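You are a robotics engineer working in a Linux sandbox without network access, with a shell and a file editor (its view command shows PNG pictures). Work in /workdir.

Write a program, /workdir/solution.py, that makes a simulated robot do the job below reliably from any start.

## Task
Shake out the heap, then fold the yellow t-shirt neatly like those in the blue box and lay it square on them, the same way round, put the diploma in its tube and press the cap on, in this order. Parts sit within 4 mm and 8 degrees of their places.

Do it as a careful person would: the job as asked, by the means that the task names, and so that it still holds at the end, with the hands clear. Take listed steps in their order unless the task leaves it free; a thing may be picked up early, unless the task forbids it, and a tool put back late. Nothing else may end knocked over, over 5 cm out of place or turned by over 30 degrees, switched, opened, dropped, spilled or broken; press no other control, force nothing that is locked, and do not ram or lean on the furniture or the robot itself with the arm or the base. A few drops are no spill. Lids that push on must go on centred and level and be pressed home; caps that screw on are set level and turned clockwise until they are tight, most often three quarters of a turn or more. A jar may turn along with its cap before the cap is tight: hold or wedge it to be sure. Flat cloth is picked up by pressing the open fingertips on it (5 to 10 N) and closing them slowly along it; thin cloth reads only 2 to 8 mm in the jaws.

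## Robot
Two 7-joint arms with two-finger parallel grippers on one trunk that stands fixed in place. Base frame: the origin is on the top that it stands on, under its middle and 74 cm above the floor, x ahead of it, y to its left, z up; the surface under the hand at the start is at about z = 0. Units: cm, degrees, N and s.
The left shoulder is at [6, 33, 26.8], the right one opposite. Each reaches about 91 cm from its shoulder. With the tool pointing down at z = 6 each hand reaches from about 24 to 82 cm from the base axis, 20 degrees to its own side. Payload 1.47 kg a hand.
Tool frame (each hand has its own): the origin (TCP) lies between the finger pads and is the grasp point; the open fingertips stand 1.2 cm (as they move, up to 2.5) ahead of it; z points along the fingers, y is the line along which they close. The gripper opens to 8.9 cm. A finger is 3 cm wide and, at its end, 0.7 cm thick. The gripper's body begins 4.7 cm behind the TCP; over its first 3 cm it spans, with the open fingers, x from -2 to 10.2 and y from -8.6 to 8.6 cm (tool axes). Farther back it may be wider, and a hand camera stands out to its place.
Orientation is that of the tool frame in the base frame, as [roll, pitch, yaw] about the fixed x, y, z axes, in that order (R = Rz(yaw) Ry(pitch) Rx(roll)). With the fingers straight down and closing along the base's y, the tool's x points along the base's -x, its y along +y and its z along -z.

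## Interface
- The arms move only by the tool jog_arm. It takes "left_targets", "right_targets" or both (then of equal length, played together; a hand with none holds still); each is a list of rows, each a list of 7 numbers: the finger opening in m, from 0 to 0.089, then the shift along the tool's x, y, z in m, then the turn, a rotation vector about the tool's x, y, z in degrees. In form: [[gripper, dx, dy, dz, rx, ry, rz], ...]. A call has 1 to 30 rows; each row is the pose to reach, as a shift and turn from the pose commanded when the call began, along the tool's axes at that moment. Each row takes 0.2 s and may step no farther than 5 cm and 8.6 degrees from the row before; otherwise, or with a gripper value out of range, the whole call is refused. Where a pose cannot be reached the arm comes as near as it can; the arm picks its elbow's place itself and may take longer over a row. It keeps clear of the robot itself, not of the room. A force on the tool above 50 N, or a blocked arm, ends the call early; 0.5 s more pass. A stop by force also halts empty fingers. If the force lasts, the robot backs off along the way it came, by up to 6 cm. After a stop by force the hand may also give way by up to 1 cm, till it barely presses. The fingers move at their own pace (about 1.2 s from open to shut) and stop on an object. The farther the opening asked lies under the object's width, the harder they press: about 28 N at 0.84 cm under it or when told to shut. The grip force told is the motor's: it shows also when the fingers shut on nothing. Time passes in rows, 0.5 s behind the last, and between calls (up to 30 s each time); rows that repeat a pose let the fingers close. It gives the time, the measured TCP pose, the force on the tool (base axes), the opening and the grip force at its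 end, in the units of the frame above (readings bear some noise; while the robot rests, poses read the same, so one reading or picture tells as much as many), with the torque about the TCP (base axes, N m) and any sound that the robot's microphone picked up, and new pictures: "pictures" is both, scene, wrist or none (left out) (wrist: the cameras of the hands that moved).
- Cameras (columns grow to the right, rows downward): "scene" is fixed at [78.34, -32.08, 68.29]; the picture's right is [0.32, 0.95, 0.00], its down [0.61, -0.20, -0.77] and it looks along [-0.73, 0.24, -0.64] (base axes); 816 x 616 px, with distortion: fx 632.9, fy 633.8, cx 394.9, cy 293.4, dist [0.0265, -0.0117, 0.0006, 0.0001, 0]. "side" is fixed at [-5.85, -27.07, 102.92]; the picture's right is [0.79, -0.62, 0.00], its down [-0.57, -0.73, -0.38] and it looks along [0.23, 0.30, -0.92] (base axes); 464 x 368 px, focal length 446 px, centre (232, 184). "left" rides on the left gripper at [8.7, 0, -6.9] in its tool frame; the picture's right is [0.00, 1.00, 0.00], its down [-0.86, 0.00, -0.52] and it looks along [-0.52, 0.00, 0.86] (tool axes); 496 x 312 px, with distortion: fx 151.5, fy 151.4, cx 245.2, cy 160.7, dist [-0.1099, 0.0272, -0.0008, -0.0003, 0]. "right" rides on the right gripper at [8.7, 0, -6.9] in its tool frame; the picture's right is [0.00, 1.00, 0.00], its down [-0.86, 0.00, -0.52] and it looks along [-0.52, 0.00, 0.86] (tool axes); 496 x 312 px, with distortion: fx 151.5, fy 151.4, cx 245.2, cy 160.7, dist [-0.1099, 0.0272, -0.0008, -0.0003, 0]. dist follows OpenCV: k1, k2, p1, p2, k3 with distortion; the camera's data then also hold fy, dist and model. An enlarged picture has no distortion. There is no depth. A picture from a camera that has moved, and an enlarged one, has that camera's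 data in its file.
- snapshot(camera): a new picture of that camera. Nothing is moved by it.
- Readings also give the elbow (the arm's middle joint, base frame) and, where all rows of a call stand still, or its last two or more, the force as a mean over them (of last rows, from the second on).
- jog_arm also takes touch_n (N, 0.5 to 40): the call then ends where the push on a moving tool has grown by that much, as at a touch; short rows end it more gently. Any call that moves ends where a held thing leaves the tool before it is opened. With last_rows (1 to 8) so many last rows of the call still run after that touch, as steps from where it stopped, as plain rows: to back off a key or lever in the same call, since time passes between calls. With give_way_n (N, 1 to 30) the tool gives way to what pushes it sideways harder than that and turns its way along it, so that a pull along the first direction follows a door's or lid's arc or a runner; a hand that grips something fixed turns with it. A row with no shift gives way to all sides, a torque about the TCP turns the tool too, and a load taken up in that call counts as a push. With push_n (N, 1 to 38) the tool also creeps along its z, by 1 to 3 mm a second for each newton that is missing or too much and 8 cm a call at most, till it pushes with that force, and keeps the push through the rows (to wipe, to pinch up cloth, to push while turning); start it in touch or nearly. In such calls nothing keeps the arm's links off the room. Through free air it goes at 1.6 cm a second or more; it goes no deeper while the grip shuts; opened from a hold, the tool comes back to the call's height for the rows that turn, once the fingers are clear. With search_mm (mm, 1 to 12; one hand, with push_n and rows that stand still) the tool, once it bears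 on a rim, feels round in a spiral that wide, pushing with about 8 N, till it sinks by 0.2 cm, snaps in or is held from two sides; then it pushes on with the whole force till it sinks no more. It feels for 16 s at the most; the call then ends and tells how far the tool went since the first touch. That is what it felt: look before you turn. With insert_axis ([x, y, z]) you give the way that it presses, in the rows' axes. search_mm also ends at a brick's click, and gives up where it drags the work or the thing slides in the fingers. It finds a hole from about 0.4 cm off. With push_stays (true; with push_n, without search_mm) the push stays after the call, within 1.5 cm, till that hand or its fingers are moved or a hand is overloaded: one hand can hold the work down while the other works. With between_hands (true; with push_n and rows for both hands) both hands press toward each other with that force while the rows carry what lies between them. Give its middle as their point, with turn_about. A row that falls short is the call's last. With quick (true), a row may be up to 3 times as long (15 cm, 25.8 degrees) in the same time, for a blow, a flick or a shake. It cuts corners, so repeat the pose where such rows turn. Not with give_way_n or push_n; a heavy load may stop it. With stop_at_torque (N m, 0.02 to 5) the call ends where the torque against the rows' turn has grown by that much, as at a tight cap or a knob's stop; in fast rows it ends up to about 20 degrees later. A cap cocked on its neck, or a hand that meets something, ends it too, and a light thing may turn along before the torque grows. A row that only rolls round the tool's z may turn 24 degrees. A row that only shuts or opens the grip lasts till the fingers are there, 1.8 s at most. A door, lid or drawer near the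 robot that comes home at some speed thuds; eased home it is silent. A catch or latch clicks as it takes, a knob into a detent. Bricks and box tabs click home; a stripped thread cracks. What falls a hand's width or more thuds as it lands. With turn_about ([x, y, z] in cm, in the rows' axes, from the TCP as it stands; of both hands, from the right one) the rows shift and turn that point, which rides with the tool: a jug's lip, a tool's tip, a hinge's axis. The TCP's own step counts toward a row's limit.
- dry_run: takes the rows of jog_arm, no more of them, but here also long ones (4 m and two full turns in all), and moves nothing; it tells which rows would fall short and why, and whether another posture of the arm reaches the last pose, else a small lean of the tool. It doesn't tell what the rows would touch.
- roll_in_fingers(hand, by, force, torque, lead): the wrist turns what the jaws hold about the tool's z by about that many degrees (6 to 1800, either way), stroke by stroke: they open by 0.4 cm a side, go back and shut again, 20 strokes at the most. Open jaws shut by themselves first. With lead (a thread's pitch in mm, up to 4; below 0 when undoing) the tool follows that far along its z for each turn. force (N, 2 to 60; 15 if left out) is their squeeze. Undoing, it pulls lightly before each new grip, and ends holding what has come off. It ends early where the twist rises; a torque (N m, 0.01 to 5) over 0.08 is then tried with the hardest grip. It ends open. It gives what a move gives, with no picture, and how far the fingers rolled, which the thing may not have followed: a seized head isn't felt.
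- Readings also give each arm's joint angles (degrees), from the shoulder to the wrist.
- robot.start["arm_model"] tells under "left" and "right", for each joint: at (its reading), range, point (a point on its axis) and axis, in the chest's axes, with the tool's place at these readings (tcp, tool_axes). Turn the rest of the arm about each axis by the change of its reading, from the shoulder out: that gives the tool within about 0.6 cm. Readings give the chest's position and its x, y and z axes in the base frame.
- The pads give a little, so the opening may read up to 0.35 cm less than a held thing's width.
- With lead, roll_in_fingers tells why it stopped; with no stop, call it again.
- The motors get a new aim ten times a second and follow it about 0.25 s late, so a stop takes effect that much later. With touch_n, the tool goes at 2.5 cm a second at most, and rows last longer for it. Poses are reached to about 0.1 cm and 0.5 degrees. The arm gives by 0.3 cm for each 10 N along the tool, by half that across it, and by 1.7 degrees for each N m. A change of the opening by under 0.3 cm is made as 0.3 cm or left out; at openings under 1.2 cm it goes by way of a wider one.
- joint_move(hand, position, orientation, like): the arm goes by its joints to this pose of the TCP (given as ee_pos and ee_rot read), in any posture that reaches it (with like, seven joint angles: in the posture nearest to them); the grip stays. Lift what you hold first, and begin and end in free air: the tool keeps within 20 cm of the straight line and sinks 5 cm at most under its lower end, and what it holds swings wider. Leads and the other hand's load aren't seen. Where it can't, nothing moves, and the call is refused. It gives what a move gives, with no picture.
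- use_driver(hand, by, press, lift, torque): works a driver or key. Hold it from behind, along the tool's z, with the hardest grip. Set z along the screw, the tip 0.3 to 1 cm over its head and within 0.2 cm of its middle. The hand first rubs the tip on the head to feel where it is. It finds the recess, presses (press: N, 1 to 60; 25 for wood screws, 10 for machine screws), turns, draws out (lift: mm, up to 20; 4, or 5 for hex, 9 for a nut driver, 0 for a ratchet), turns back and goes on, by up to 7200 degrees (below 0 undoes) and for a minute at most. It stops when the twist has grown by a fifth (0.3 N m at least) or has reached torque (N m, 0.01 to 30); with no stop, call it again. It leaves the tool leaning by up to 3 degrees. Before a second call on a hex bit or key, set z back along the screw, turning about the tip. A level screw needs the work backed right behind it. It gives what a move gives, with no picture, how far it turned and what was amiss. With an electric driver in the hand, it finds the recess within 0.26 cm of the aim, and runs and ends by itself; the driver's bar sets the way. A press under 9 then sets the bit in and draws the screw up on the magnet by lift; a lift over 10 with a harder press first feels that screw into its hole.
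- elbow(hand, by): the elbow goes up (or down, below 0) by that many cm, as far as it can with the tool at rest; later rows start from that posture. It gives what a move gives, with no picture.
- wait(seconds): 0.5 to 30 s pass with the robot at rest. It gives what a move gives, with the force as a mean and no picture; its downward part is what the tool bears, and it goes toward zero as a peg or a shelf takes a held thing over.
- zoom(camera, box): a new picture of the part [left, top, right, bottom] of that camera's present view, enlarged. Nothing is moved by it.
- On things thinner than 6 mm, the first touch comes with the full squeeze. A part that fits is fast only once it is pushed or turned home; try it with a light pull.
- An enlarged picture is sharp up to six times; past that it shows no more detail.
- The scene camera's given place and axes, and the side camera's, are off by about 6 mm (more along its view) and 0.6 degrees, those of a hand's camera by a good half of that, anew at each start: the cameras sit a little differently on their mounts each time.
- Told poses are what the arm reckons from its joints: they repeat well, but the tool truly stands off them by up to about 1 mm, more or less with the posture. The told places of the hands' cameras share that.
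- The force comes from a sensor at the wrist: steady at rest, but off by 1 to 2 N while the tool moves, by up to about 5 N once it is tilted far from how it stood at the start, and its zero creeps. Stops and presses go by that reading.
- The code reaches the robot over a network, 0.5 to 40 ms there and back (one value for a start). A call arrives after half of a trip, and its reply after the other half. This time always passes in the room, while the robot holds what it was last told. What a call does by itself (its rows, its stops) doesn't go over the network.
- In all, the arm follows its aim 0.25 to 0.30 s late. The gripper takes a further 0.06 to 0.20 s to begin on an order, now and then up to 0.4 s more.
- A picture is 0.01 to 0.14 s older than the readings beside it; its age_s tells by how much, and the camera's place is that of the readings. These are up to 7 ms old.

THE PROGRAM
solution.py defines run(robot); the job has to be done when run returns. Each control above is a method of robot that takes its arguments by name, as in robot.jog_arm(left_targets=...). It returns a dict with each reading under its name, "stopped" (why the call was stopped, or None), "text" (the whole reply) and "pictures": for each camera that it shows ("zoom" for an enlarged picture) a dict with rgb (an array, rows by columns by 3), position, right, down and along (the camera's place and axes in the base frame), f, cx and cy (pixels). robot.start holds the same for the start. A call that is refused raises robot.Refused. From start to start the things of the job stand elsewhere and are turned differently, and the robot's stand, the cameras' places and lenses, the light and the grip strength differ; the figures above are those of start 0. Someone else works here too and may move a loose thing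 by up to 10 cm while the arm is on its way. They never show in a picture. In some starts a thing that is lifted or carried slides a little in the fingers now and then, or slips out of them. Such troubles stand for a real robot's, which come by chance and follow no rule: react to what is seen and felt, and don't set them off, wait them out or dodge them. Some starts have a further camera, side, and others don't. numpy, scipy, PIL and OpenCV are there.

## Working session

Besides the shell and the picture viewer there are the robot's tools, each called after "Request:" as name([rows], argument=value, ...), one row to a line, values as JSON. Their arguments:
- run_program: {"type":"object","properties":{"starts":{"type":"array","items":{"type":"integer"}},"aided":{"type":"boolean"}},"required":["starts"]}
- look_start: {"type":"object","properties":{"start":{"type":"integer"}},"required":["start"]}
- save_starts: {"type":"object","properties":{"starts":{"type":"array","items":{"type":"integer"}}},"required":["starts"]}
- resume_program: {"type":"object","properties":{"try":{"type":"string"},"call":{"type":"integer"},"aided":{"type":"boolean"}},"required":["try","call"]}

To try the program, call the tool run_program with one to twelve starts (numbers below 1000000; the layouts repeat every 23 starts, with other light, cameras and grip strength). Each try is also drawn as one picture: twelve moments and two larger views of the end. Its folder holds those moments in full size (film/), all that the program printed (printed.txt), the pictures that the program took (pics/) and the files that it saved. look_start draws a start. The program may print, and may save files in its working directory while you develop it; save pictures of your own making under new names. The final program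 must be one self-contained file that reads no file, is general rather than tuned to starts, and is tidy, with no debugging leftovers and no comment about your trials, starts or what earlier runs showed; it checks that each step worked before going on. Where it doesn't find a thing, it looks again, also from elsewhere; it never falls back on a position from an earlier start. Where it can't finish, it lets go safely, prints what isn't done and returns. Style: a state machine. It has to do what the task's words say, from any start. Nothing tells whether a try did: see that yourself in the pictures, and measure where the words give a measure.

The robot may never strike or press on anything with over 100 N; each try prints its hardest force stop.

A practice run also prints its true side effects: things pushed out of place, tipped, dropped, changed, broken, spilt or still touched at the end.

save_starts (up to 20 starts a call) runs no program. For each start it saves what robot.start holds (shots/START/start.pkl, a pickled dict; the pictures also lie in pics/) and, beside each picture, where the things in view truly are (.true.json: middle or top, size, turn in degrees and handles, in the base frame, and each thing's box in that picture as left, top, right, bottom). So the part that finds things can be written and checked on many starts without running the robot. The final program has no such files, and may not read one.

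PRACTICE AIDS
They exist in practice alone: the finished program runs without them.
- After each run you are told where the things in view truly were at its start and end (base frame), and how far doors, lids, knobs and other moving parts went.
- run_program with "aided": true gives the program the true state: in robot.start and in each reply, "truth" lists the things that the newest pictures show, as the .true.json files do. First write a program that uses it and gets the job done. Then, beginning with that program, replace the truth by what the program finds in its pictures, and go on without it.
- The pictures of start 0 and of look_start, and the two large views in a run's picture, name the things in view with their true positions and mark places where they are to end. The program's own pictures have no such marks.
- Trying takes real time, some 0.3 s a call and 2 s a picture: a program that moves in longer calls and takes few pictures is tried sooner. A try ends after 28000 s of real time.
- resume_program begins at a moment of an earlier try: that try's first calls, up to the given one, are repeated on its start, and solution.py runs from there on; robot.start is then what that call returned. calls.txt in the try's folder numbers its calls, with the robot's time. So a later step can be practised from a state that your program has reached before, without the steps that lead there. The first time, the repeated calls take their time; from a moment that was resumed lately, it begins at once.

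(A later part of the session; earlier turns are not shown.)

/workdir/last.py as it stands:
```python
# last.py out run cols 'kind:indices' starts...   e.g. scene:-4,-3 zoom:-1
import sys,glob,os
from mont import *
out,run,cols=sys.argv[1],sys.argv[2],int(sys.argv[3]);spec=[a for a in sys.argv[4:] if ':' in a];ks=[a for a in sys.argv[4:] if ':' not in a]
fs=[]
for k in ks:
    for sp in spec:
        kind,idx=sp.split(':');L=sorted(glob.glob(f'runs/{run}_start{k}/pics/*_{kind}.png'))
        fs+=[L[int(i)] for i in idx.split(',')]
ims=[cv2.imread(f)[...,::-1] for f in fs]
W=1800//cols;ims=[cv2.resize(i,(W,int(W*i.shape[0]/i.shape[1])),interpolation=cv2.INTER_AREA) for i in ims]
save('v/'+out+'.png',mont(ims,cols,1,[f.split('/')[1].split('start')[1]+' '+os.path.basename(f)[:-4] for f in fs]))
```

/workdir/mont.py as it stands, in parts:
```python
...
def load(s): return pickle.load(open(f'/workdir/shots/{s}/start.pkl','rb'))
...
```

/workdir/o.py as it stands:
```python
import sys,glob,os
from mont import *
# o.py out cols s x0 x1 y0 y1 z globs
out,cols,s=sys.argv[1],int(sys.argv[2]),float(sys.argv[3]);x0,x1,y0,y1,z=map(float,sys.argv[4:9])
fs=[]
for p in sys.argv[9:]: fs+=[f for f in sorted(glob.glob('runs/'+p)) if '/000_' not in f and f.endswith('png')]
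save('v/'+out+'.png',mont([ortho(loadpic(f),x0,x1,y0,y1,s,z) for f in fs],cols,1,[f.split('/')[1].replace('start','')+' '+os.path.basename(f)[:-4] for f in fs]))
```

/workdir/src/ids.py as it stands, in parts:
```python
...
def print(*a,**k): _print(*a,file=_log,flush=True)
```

View /workdir/v/a.png

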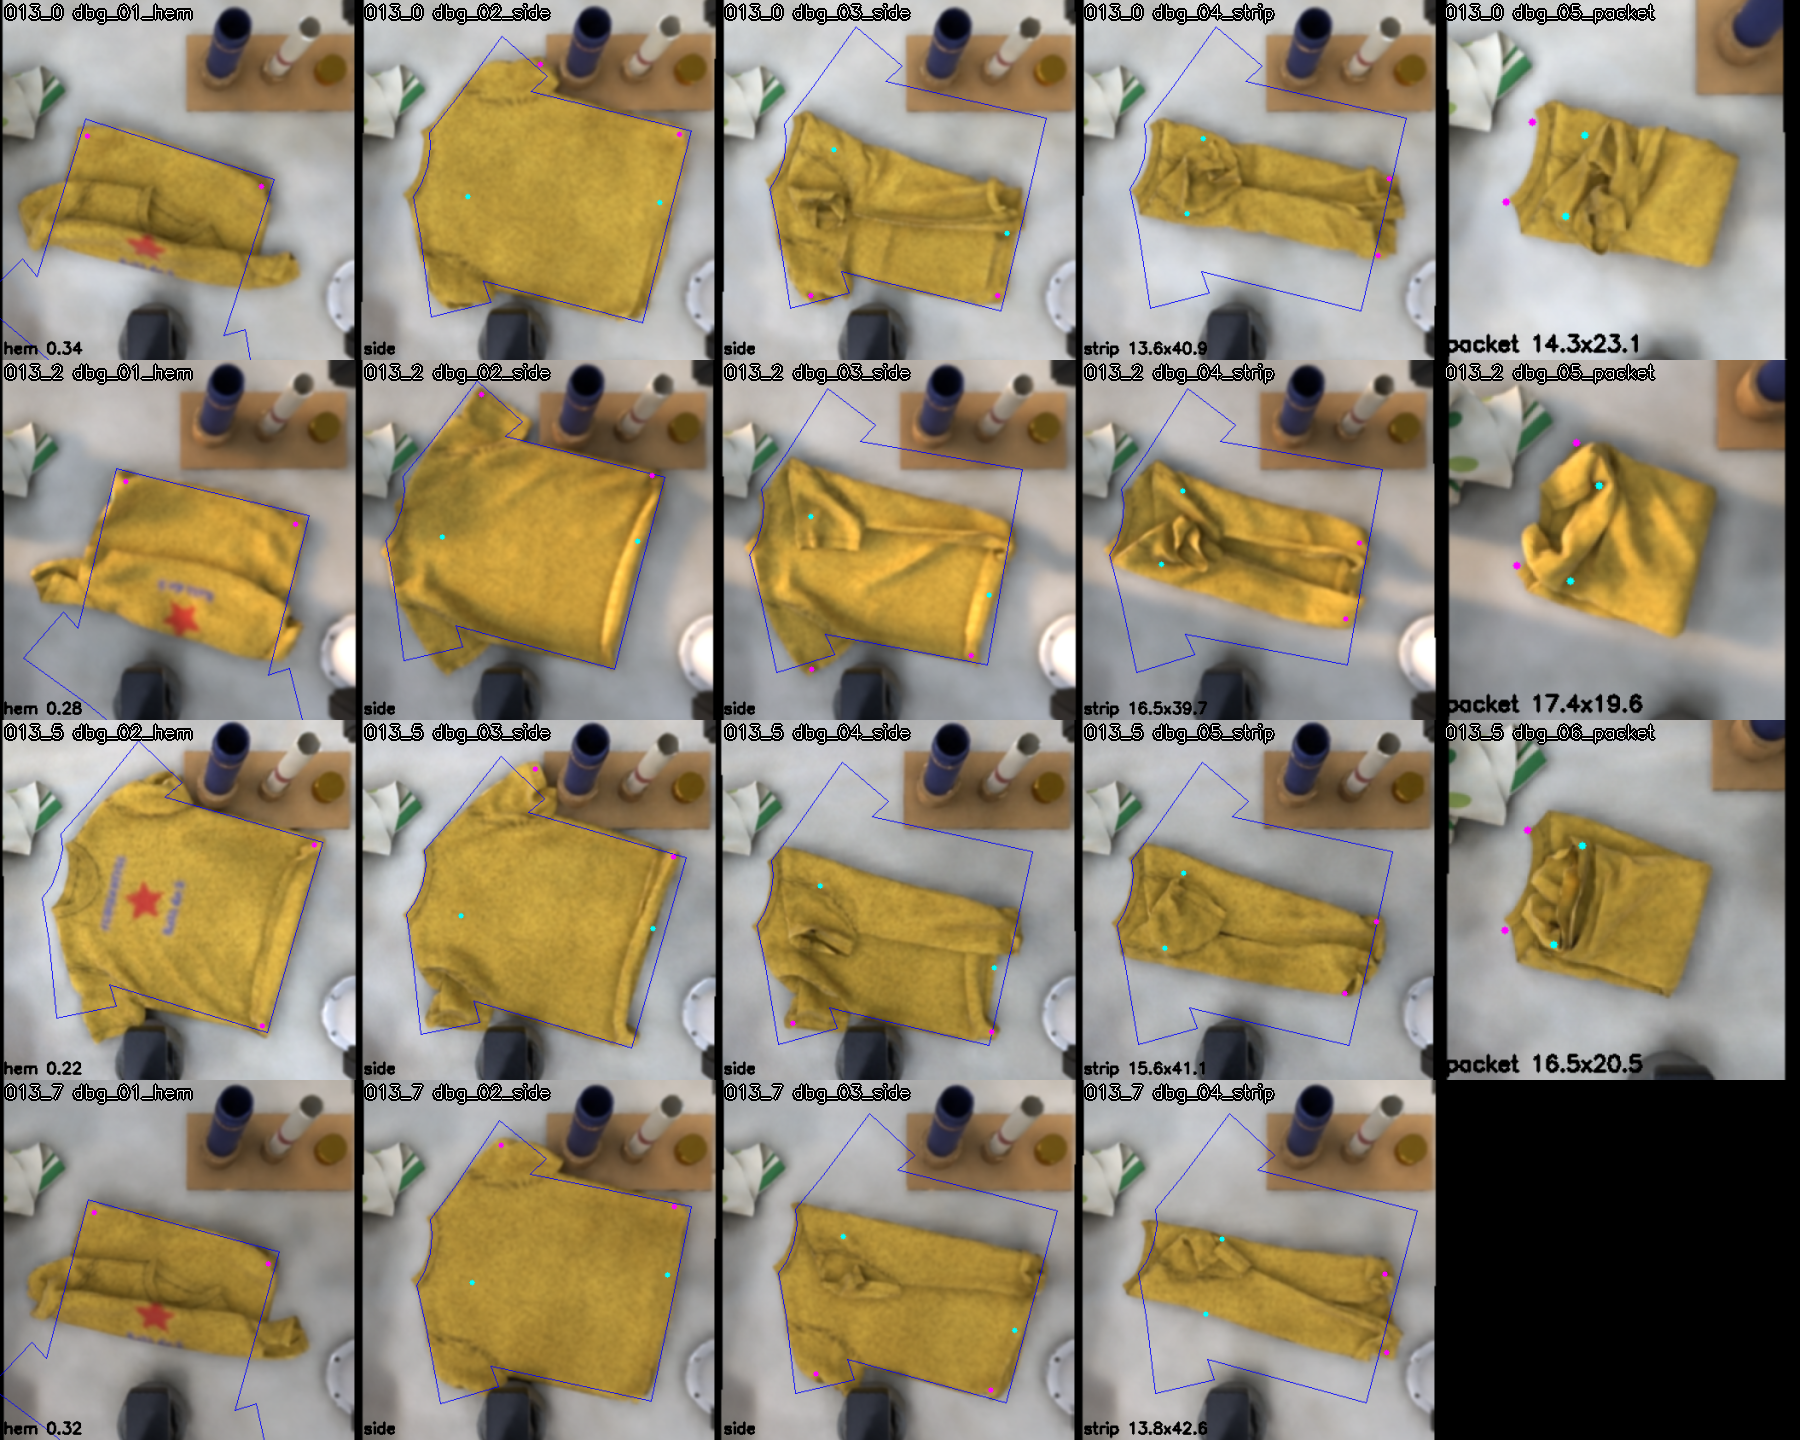

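View /workdir/v/b.png

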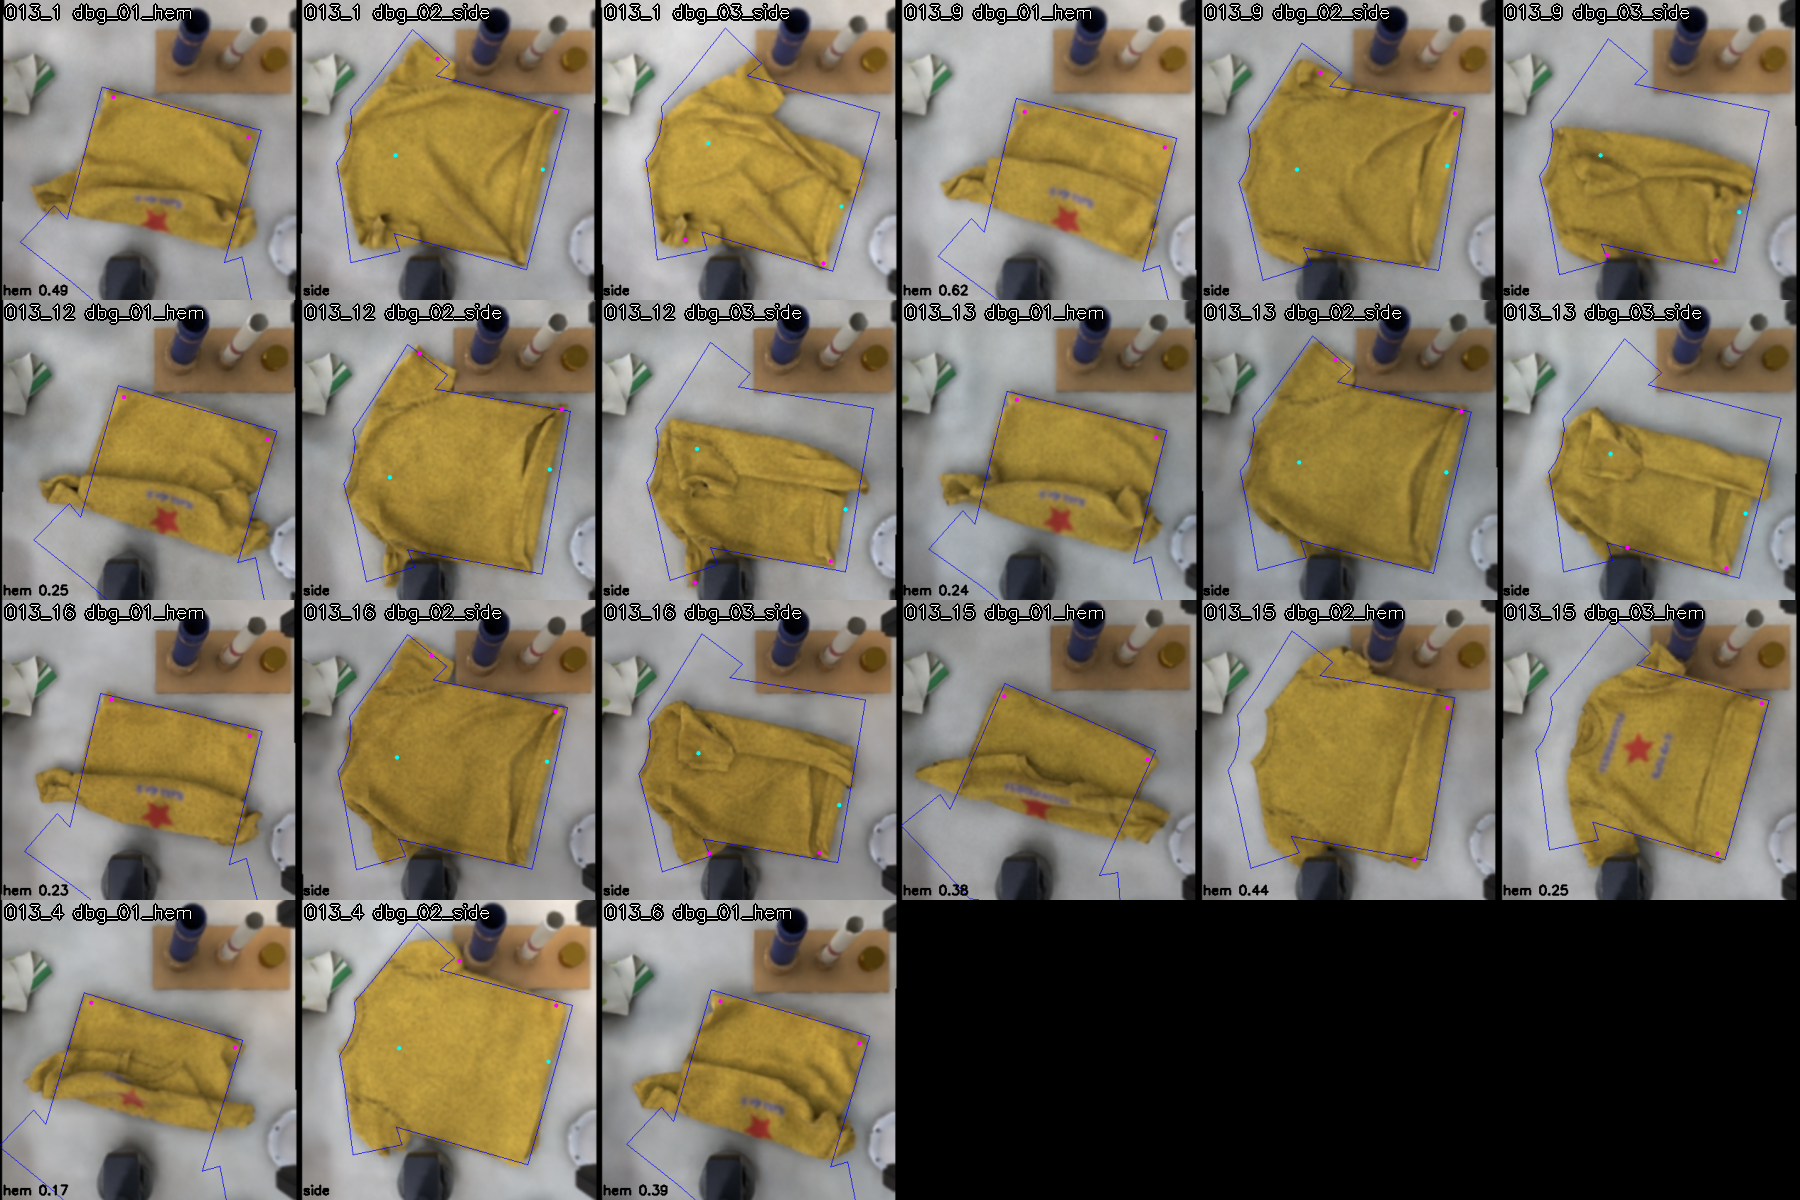

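```bash
cd /workdir && ls runs/013_start5/pics | tail -30 | tr '\n' ' '; python last.py a 013 4 scene:-6,-5,-4,-3 right:-7,-6,-5,-1 0 5; tail -32 runs/013_start5/log.txt | cut -c1-260
```

```text
125_zoom.json 125_zoom.png 129_scene.json 129_scene.png 130_right.json 130_right.png 135_scene.json 135_scene.png 136_right.json 136_right.png 143_scene.json 143_scene.png 144_right.json 144_right.png 146_scene.json 146_scene.png 147_right.json 147_right.png 150_scene.json 150_scene.png 151_right.json 151_right.png 154_right.json 154_right.png 155_zoom.json 155_zoom.png 156_scene.json 156_scene.png 157_right.json 157_right.png    truth 0.23 7.2 [[24.1,7.2,7.0],[19.2,9.5,5.7],[26.5,9.1,1.4],[20.2,9.6,0.7]] [25.0,16.1,0.2] [[25.9,-4.4,1.9],[32.6,13.8,0.3],[15.2,17.2,0.7],[11.3,0.2,1.2]]
[247.7|1234] lay l:[16.5,11.1,2.5] [-190,12,8] F[0.2,0.0,0.6] w2.53 r:[28.1,7.9,3.1] [-12,26,34] F[-0.1,-0.1,-1.8] w2.53   
[249.6|1247] lay l:[17.4,14.7,7.5] [-193,22,9] F[0.4,-0.2,-0.3] w2.53 r:[29.1,11.9,8.2] [-14,34,29] F[0.0,-0.2,-1.7] w2.53   
[257.2|1259] look l:[34.7,19.6,27.1] [-102,17,-4] F[0.2,0.0,0.1] w2.53 r:[24.6,-5.8,26.6] [78,0,0] F[0.4,-0.1,-0.3] w2.53 <1 2.2>  
[258.8|1261] look l:[43.9,22.0,28.1] [-90,0,0] F[-0.1,0.1,-0.1] w2.53 r:[22.6,-0.0,31.1] [90,0,-15] F[0.0,0.1,-0.7] w8.89   
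   truth 0.24 6.0 [[23.7,14.3,1.8],[21.2,15.6,1.7],[26.6,9.2,1.4],[20.1,9.7,1.4]] [25.0,16.1,0.2] [[26.0,-4.7,1.2],[32.6,13.8,0.3],[15.2,17.2,0.7],[11.4,0.1,1.2]]
   SHOW packet 16.5x20.5 325 down
[288.9|1316] pinch l:[18.5,16.0,2.7] [-18,-21,-19] F[-0.4,0.4,1.3] w5.61 r:[29.4,13.2,2.2] [162,17,5] F[-0.1,0.1,-0.9] w6.27 <1 1.8>  
[291.9|1344] pinch l:[18.0,13.5,1.0] [-18,-21,-19] F[0.3,2.8,10.2] w0.20 r:[28.3,10.2,0.7] [162,16,5] F[0.2,0.1,8.5] w0.73 MISS0.9   
   truth 0.21 5.0 [[24.4,13.6,2.3],[21.0,14.6,1.6],[26.0,8.4,0.7],[20.1,9.1,1.2]] [24.7,13.3,0.2] [[25.8,-5.0,1.0],[31.8,10.0,1.0],[16.5,16.7,1.0],[11.2,-0.1,1.2]]
[294.2|1368] stack l:[15.3,5.6,15.1] [-35,-16,-18] F[-0.1,0.1,0.1] w0.20 r:[26.2,2.2,15.0] [163,22,0] F[-0.1,0.1,-1.9] w0.59   
[295.2|1377] stack l:[15.3,5.6,15.1] [-35,-16,-18] F[-0.2,0.2,0.0] w0.20   
[299.8|1413] stack l:[27.9,-1.2,28.4] [-124,5,16] F[0.1,-0.3,-0.4] w0.20 r:[24.1,-10.7,28.5] [55,6,-26] F[0.5,0.2,-0.9] w0.59   
[301.6|1429] stack l:[29.9,-2.9,29.8] [-152,20,25] F[0.9,-0.8,-0.5] w0.20 r:[20.5,-9.4,29.3] [19,0,-16] F[0.6,0.2,-0.7] w0.59   
   truth 0.1 31.8 [[22.5,-4.9,29.9],[28.8,-5.5,30.6],[20.9,-7.8,23.8],[27.5,-5.9,24.1]] [24.7,-8.6,28.3] [[17.6,-11.7,30.1],[32.4,-5.4,15.3],[31.9,-1.9,29.2],[16.3,-5.8,13.4]]
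[302.7|1440] stack r:[20.5,-9.5,29.3] [19,-1,-15] F[0.5,0.3,-0.6] w0.59   
[305.1|1456] stack l:[21.7,-10.1,29.9] [-196,35,3] F[0.3,-0.1,-0.4] w0.20 r:[10.2,-10.1,29.4] [-21,-14,-3] F[0.9,0.1,-0.1] w0.59   
[306.8|1467] stack r:[10.3,-10.1,29.4] [-21,-13,-3] F[0.9,-0.1,-0.3] w0.59   
[309.0|1480] stack l:[3.7,-15.0,30.4] [-181,60,0] F[1.0,-0.4,-0.2] w0.20 r:[-7.8,-15.0,29.4] [0,-15,0] F[0.9,0.4,-0.2] w0.59   
[310.4|1486] stack r:[-7.7,-15.0,29.4] [0,-15,0] F[0.8,-0.1,-0.4] w0.59   
[313.7|1504] stack l:[-14.6,-28.3,24.0] [-163,69,37] F[1.5,-1.4,-0.5] w0.20 r:[-25.5,-32.0,22.8] [18,-14,-5] F[0.9,-0.1,-0.3] w0.59   
   truth 0.1 26.7 [[-21.9,-27.8,23.4],[-14.7,-30.1,24.9],[-24.5,-30.5,17.1],[-17.7,-31.0,17.5]] [-21.4,-32.2,22.3] [[-28.6,-34.0,23.3],[-12.7,-33.0,9.1],[-16.5,-24.7,21.9],[-27.2,-26.1,6.9]]
[318.5|1538] lay l:[-20.2,-12.3,7.7] [-177,66,-10] F[0.9,-0.7,0.9] w0.20 r:[-31.0,-15.9,6.7] [19,-21,30] F[1.3,-0.7,0.3] w0.59   
   truth 0.17 11.4 [[-26.7,-12.9,5.6],[-20.2,-13.8,9.4],[-28.7,-20.2,6.8],[-22.4,-18.7,7.2]] [-26.9,-15.9,7.7] [[-28.1,-29.6,5.5],[-14.7,-24.4,10.1],[-20.5,-11.2,6.3],[-34.5,-15.8,6.8]]
[320.2|1551] lay l:[-20.1,-12.3,7.6] [-177,66,-10] F[0.9,0.0,0.8] w4.00 r:[-31.0,-15.9,6.7] [19,-21,30] F[1.0,-0.4,-0.3] w4.00   
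[322.0|1559] lay l:[-18.7,-10.1,12.5] [-162,63,-13] F[0.7,-0.2,0.4] w4.00 r:[-31.7,-13.6,11.9] [18,-21,30] F[1.0,-0.3,0.0] w4.00   
   truth 0.2 10.5 [[-26.8,-13.3,5.6],[-20.7,-11.4,8.9],[-28.5,-20.8,7.0],[-22.1,-18.9,7.3]] [-27.5,-12.3,8.1] [[-28.4,-29.7,6.3],[-14.1,-25.4,9.9],[-20.7,-10.3,9.1],[-34.7,-13.8,6.3]]
[328.9|1573] look l:[42.2,20.1,27.9] [-94,3,0] F[0.1,-0.2,-0.1] w4.00 r:[-20.7,-20.4,30.2] [143,18,-10] F[0.0,0.1,-1.1] w8.89 <0 2.5>  
[329.7|1574] look l:[44.0,22.0,28.0] [-90,0,0] F[-0.1,0.1,-0.1] w4.00 r:[-20.0,-20.8,30.8] [150,19,-11] F[0.2,0.3,-1.1] w8.89   
   truth 0.2 10.5 [[-26.8,-13.3,5.6],[-20.7,-11.4,9.0],[-28.5,-20.8,7.0],[-22.1,-18.9,7.3]] [-27.5,-12.3,8.1] [[-28.4,-29.7,6.3],[-14.1,-25.4,9.9],[-20.7,-10.3,9.1],[-34.7,-13.8,6.3]]
   RESULT [-0.2 -0.2 -2.4 17.6 21.2]
   truth 0.2 10.5 [[-26.8,-13.3,5.6],[-20.7,-11.4,9.0],[-28.5,-20.8,7.0],[-22.1,-18.9,7.3]] [-27.5,-12.3,8.1] [[-28.4,-29.7,6.3],[-14.1,-25.4,9.9],[-20.7,-10.3,9.1],[-34.7,-13.8,6.3]]
```

View /workdir/v/a.png

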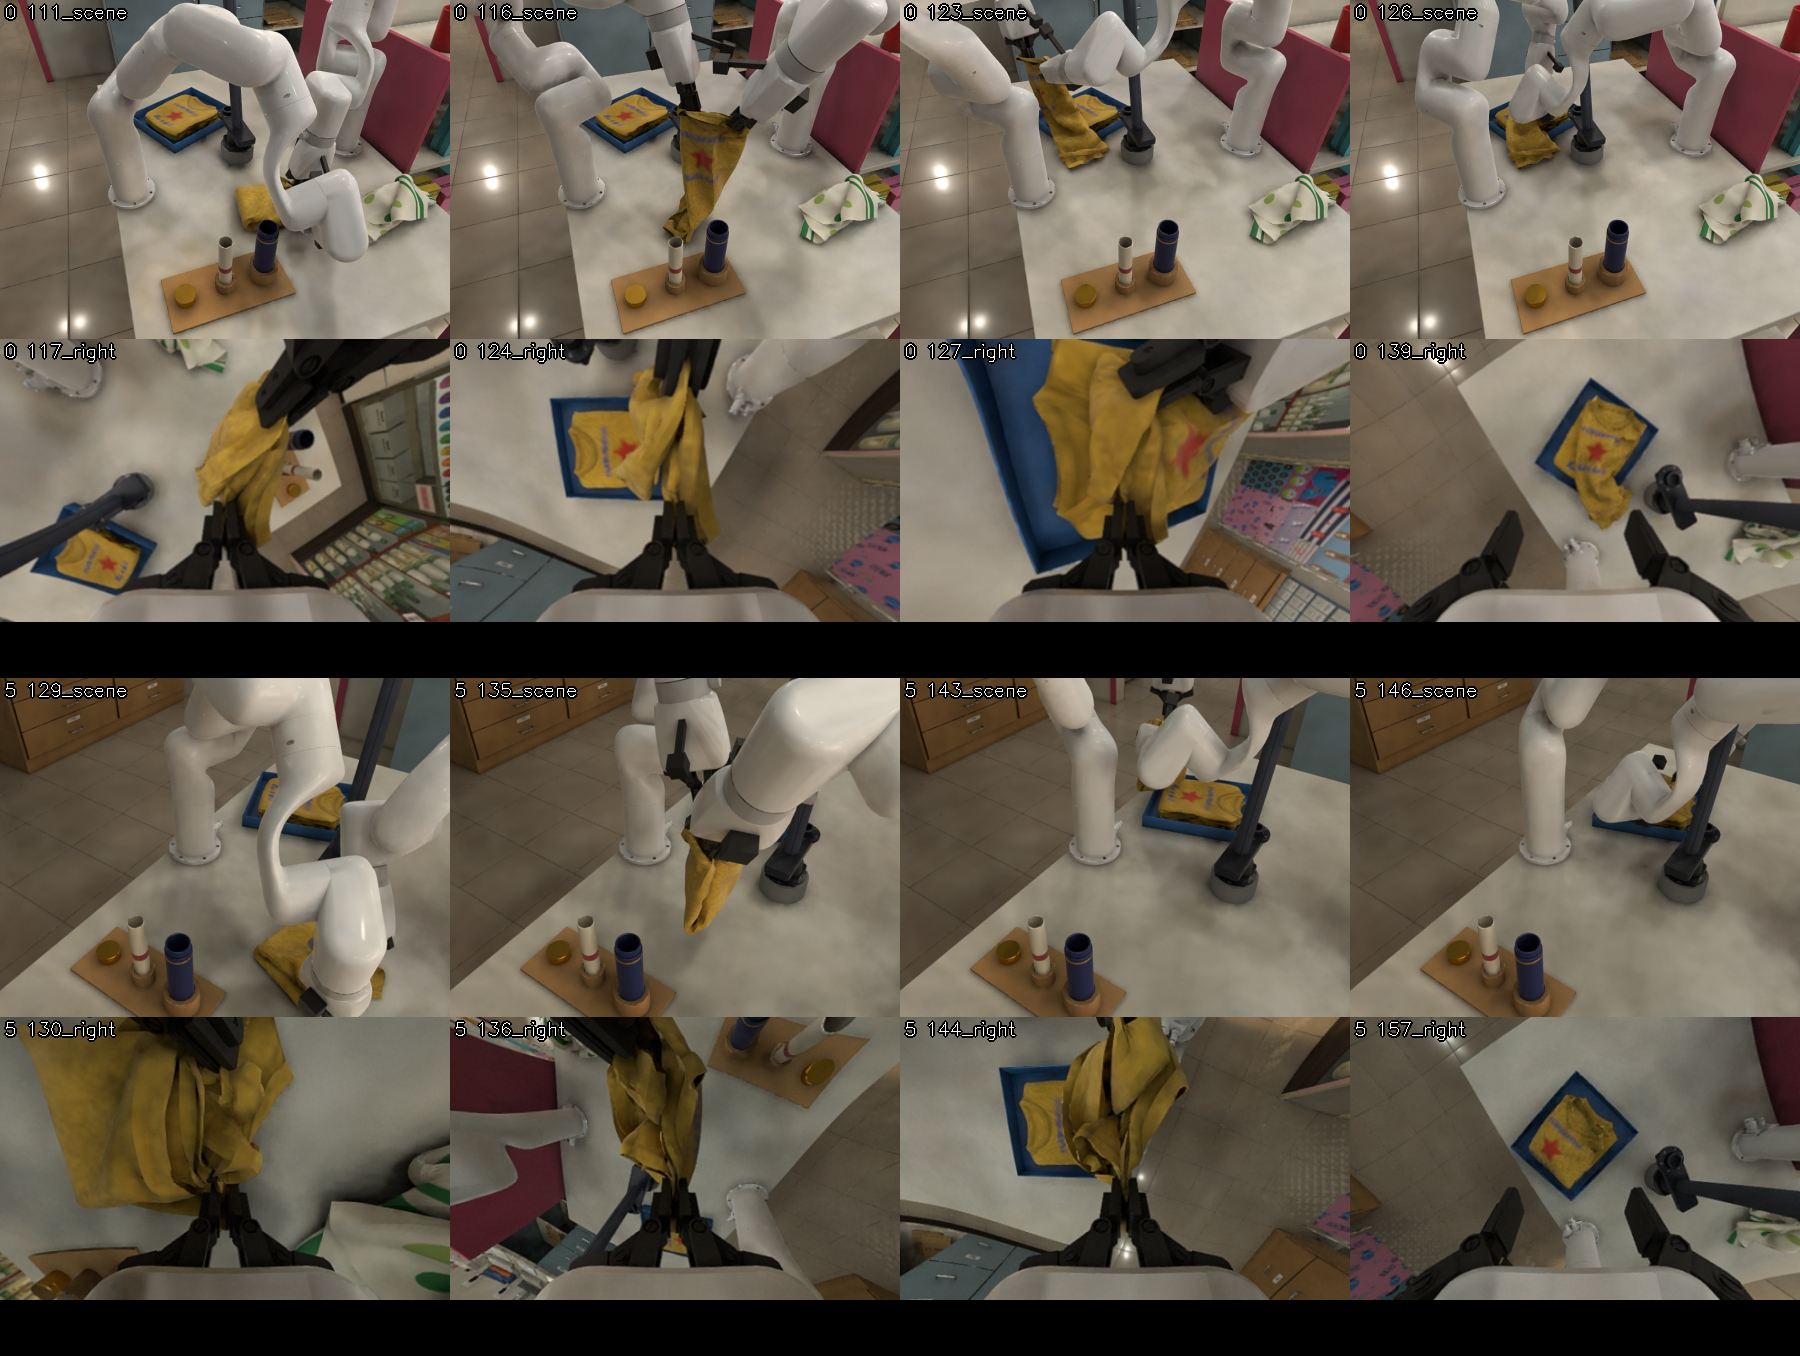

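```bash
cd /workdir && python o.py a 4 11 -45 -5 -40 0 5.5 '013_start5/pics/155_zoom.png' $(ls runs/013_start5/pics/0[01]*_zoom.png | sed -n 3p | sed 's/runs\///') $(ls runs/013_start2/pics/*_zoom.png | tail -4 | head -1| sed 's/runs\///') $(ls runs/013_start0/pics/*_zoom.png | tail -4 | head -1| sed 's/runs\///'); python - <<'F'
import json,glob
f=sorted(glob.glob('shots/5/pics/*true.json'))
print(f)
for t in json.load(open(f[-1])) if isinstance(json.load(open(f[-1])),list) else json.load(open(f[-1])).get('things'):
    if 'shirt' in t['name'] or 'box' in t['name']: print(t)
F
cat runs/013_start5/printed.txt | tail -20 | cut -c1-600; ls runs/013_start5
```

```text
['shots/5/pics/000_left.true.json', 'shots/5/pics/000_right.true.json', 'shots/5/pics/000_scene.true.json', 'shots/5/pics/000_side.true.json']
{'name': 'yellow t-shirt', 'centre': [17.8, -11.0, 3.2], 'corners': [[22.5, -22.7, 0.8], [27.6, -15.4, 0.2], [10.7, -1.0, 0.4], [7.7, -5.9, 0.4]], 'top_z': 11.1, 'own_corners': [[9.9, -11.5, 0.2], [17.1, -10.6, 0.1], [22.7, -20.8, 0.1], [12.3, -3.3, 0.1]], 'lies_open': 0.2, 'neck': [26.2, -13.2, 0.5], 'box': [202, 161, 274, 241]}
calls.txt
dbg_01_hem.png
dbg_02_hem.png
dbg_03_side.png
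dbg_04_side.png
dbg_05_strip.png
dbg_06_packet.png
film
film.png
log.txt
pics
printed.txt
solution.py
```

View /workdir/v/a.png

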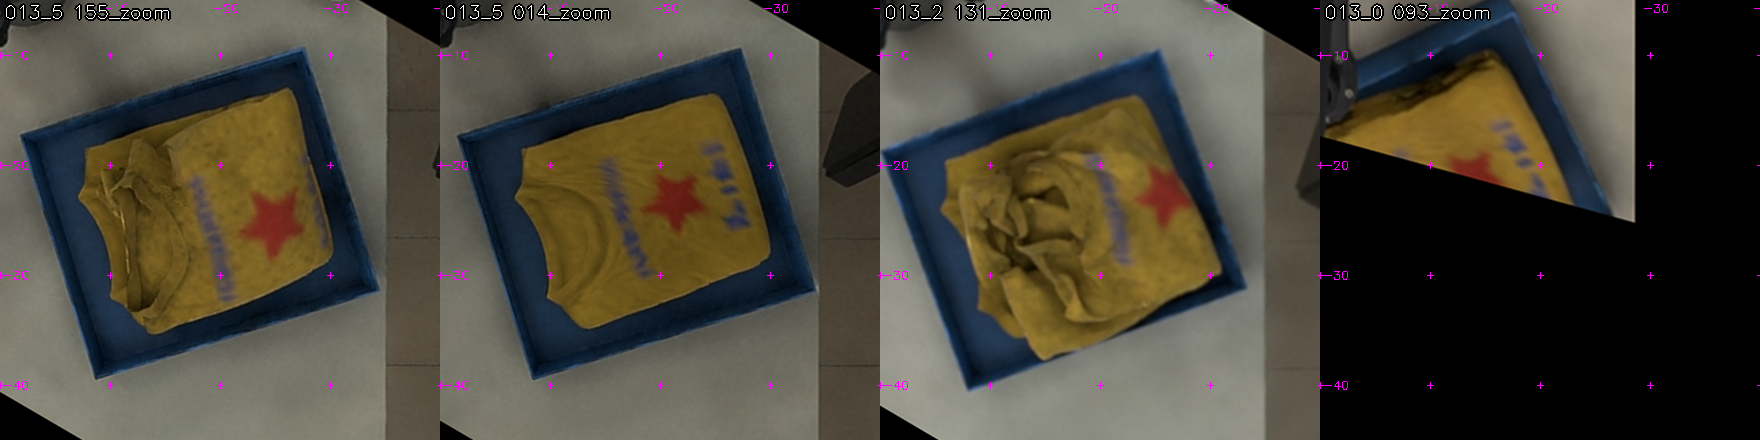

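```bash
cd /workdir && for r in 012 013; do for d in runs/${r}_start*; do echo -n "$d: "; grep -E "^\[.*\] pinch" $d/log.txt | grep -oE " w[0-9.]+" | awk '{v=substr($1,2)+0; if (v<1.5) printf "%s ", v}'; echo; done; done; python - <<'F'
import cv2,numpy as np
a=cv2.imread('runs/013_start0/pics/116_scene.png')[160:460,340:620];b=cv2.imread('runs/013_start0/pics/123_scene.png')[60:360,170:450];c=cv2.imread('runs/013_start0/pics/139_right.png')[20:220,160:347]
c=cv2.resize(c,(280,300))
cv2.imwrite('v/a.png',cv2.resize(np.hstack([a,b,c]),None,fx=2,fy=2,interpolation=cv2.INTER_CUBIC))
F
cat fake2.py fake.py | head -150
```

```text
runs/012_start0: 0.48 0.44 0.63 0.36 0.36 0.4 0.32 0.21 
runs/012_start1: 0.35 0.47 0.39 0.43 0.31 0.39 0.31 0.35 0.39 0.31 0 
runs/012_start12: 0.35 0.48 0.35 0.45 0.48 0.4 0.4 0.29 0.19 0.24 0.35 0.8 
runs/012_start13: 0.4 0.44 0.48 0.4 0.4 0.36 0.29 0.23 0.23 0.36 0.44 0.64 1 
runs/012_start15: 0.2 0.6 0.44 0.36 0.28 0.28 0.24 0.24 0.2 0 
runs/012_start16: 0.37 0.44 0.44 0.48 0.44 0.48 0.44 0.37 0.12 0.39 0.48 0.64 0.85 
runs/012_start2: 0.24 0.36 0.32 0.36 0.32 0.32 0.4 0.24 
runs/012_start4: 0.37 0.44 0.44 0.51 0.37 0.27 0.31 0.51 0 0.24 
runs/012_start5: 0.29 0.48 0.33 0.64 0.24 0.4 0.29 0.29 0.24 0.24 0.68 0.2 0.77 
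runs/012_start6: 0.24 0.35 0.48 0.35 0.35 0.35 0.45 0.29 0.32 0.32 0.35 0.19 0.61 
runs/012_start7: 
runs/012_start9: 0.36 0.43 0.43 0.43 0.32 0.4 0.32 0.2 0.2 0.24 0 
runs/013_start0: 0.48 0.4 0.4 0.48 0.32 0.4 0.23 0.23 0.21 0.27 0.71 0.44 
runs/013_start1: 0.35 0.51 0.43 0.35 0.2 0.47 0.27 0.39 
runs/013_start12: 0.29 0.45 0.4 0.32 0.35 0.4 0 0.29 
runs/013_start13: 0.44 0.4 0.4 0.44 0.23 0.44 
runs/013_start15: 0.24 0.44 0.28 0.4 0.48 0.4 0.44 0.44 
runs/013_start16: 0.39 0.44 0.44 0.32 0.23 0.39 0 0.32 
runs/013_start2: 0.24 0.44 0.4 0.4 0.24 0.6 0.24 0.28 0.72 0.8 0.76 0.76 
runs/013_start4: 0.44 0.41 0.48 0.41 
runs/013_start5: 0.35 0.4 0.44 0.4 0.44 0.48 0.33 0.4 0.2 0.33 0.53 0.33 0.2 0.73 
runs/013_start6: 0.4 0.45 0.64 0.13 
runs/013_start7: 0.36 0.36 0.43 0.49 0.36 0.36 0.36 0.36 0 0 
runs/013_start9: 0.32 0.36 0.43 0.36 0.6 0.48 0 0.32 
# offline stand-in with drawn pictures; usage: fake2.py start [flip]
import sys,pickle,builtins,numpy as np,cv2,os,traceback
src=open('fake.py').read().split('for k in sys.argv')[0];exec(src)
os.makedirs('/tmp/f',exist_ok=True);os.chdir('/tmp/f');sys.path.insert(0,'/workdir')
from mont import loadpic
import glob
F=G['Frame'];H=G['HALF_OUTLINE'];FULL=np.r_[H,H[::-1]*[-1,1]]
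J=G['Job']
def survey(s):
    s.hands.repose("left",np.r_[G['REST'],-30,0,0,8.9]);s.hands.repose("right",np.array([30,-20,32,30,0,0,8.9]))
    return real_survey(s)
real_survey=J.survey
class F2(Fake):
    def __init__(s,k,d):
        Fake.__init__(s,k);s.Z=[loadpic(f) for f in sorted(glob.glob(f'/workdir/runs/010_start{d}/pics/*zoom.png'))];s.n=0
    def snapshot(s,camera): return {'pictures':{camera:None}}
    def reply(s,extra=''):
        d=Fake.reply(s,extra)
        for h in s.a: d[h+'_width']=max(.3,d[h+'_width'])
        return d
    def jog_arm(s,**kw):
        G['THINGS']=job[0].hands.things
        if kw.get('touch_n') and 'left_targets' in kw:
            for h in('left','right'): kw[h+'_targets']=kw[h+'_targets'][:max(1,len(kw[h+'_targets'])-5)]
        return Fake.jog_arm(s,**kw)
job=[0]
def enlarge(s,middle,reach):
    r=s.robot;names=[x.name for x in traceback.extract_stack()]
    if middle[0]<-6: return r.Z[1]
    if 'find_round_things' in names: return r.Z[2]
    if 'survey' in names: return r.Z[0]
    r.n+=1
    if r.n==1: return r.Z[0]
    S=F(s.site.origin+np.r_[rng.normal(0,.7,2),0],s.site.angle+rng.normal(0,2));rect=lambda a,b,c,d:np.array([(a,c),(b,c),(b,d),(a,d)],float)
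    st=[n for n in names if n in('shake_out','inspect','fold_sides','stack')][-1];r.c=getattr(r,'c',{});r.c[st]=r.c.get(st,0)+1
    if st=='shake_out': P=S(*rect(-8,7,3,33).T)
    if st=='inspect': P=S(*FULL.T)
    if st=='fold_sides': P=S(np.minimum(FULL[:,0],9),FULL[:,1]) if r.c[st]==1 else S(np.clip(FULL[:,0],-9,9),FULL[:,1])
    if st=='stack': P=S(np.clip(FULL[:,0],-9,9),np.maximum(FULL[:,1],17.6))
    p=dict(position=np.array([22,0,100.]),right=np.array([0,-1.,0]),down=np.array([-1.,0,0]),along=np.array([0,0,-1.]),f=600,cx=300,cy=300,rgb=np.full((600,600,3),s.white,np.uint8))
    cv2.fillPoly(p['rgb'],[G['project'](p,P).astype(np.int32)],(s.white*[1,.82,.35]).tolist())
    if st=='inspect' and r.c[st]==1 and flip: cv2.circle(p['rgb'],tuple(G['project'](p,S(0,28)).astype(int).tolist()),12,(s.white*[1,.3,.3]).tolist(),-1)
    return p
J.enlarge=enlarge
i0=J.__init__
def init(s,r): i0(s,r);job[0]=s
J.__init__=init
for a in sys.argv[1:]:
    k=int(a.rstrip('f'));flip=a.endswith('f');rng=np.random.default_rng(k)
    builtins.print('---',a);G['run'](F2(k,[0,1,2,3,6,8,10,11,13,14,17,21][k%12]))
import sys,pickle,builtins,numpy as np
from scipy.spatial.transform import Rotation
import runpy
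S=runpy.run_path('solution.py');G=S['run'].__globals__;G['print']=builtins.print
class Fake:
    class Refused(Exception):pass
    def __init__(s,k):
        s.start=pickle.load(open(f'/workdir/shots/{k}/start.pkl','rb'));s.t=0
        s.a={h:G['Arm'](s.start,h) for h in G['HANDS']};s.q={h:np.radians([s.start[h+'_joint angles']]) for h in s.a};s.w={h:8.9 for h in s.a}
    def reply(s,extra=''):
        d={'stopped':None,'clock':s.t,'extra':extra,'text':''}
        for h in s.a:
            p,R=s.a[h].forward(s.q[h])[:2]
            d.update({h+'_ee_pos':p[0].tolist(),h+'_ee_rot':Rotation.from_matrix(R[0]).as_euler('xyz',degrees=True).tolist(),h+'_force':np.degrees(s.q[h][0]).round().astype(int).tolist(),h+'_width':s.w[h],h+'_grasp_force':0,h+'_joint angles':np.degrees(s.q[h][0]).tolist()})
        return d
    def jog_arm(s,left_targets=None,right_targets=None,**kw):
        T={h:t for h,t in(('left',left_targets),('right',right_targets)) if t}
        P={h:s.a[h].forward(s.q[h])[:2] for h in T};worst={}
        for i in range(len(next(iter(T.values())))):
            s.t+=.2
            for h in T:
                r=np.array(T[h][i]);p,R=P[h];s.w[h]=r[0]*100
                s.q[h],e=s.a[h].follow(s.q[h],p+R@r[1:4]*100,R@Rotation.from_rotvec(r[4:],degrees=True).as_matrix(),3)
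                worst['miss'+h[0]]=min(worst.get('miss'+h[0],99),2.3-e[0])
            B={h:s.a[h].balls(s.q[h],s.w[h]) for h in s.a}
            for h in T: worst[h]=min(worst.get(h,99),G['clearance'](B[h],G['THINGS']).min())
            worst['arms']=min(worst.get('arms',99),G['gaps'](B['left'],G['RADII'],B['right'],G['RADII'])[0])
        s.t+=.5
        return s.reply(' '.join(f'!!{k}={v:.1f}' for k,v in worst.items() if v<2))
    def joint_move(s,hand,position,orientation,like):
        s.q[hand]=np.radians([like]);s.t+=4;return s.reply()
    def elbow(s,hand,by):
        s.q[hand]=s.a[hand].elbow_up(s.q[hand])[0];s.t+=1.3;return s.reply('ELBOW')
    def snapshot(s,camera): return {'pictures':{camera:None}}
    def zoom(s,**k): return {'pictures':{'zoom':None}}
    def wait(s,seconds): return s.reply()
for k in sys.argv[1:]:
    builtins.print('---',k);G['run'](Fake(int(k)))
```

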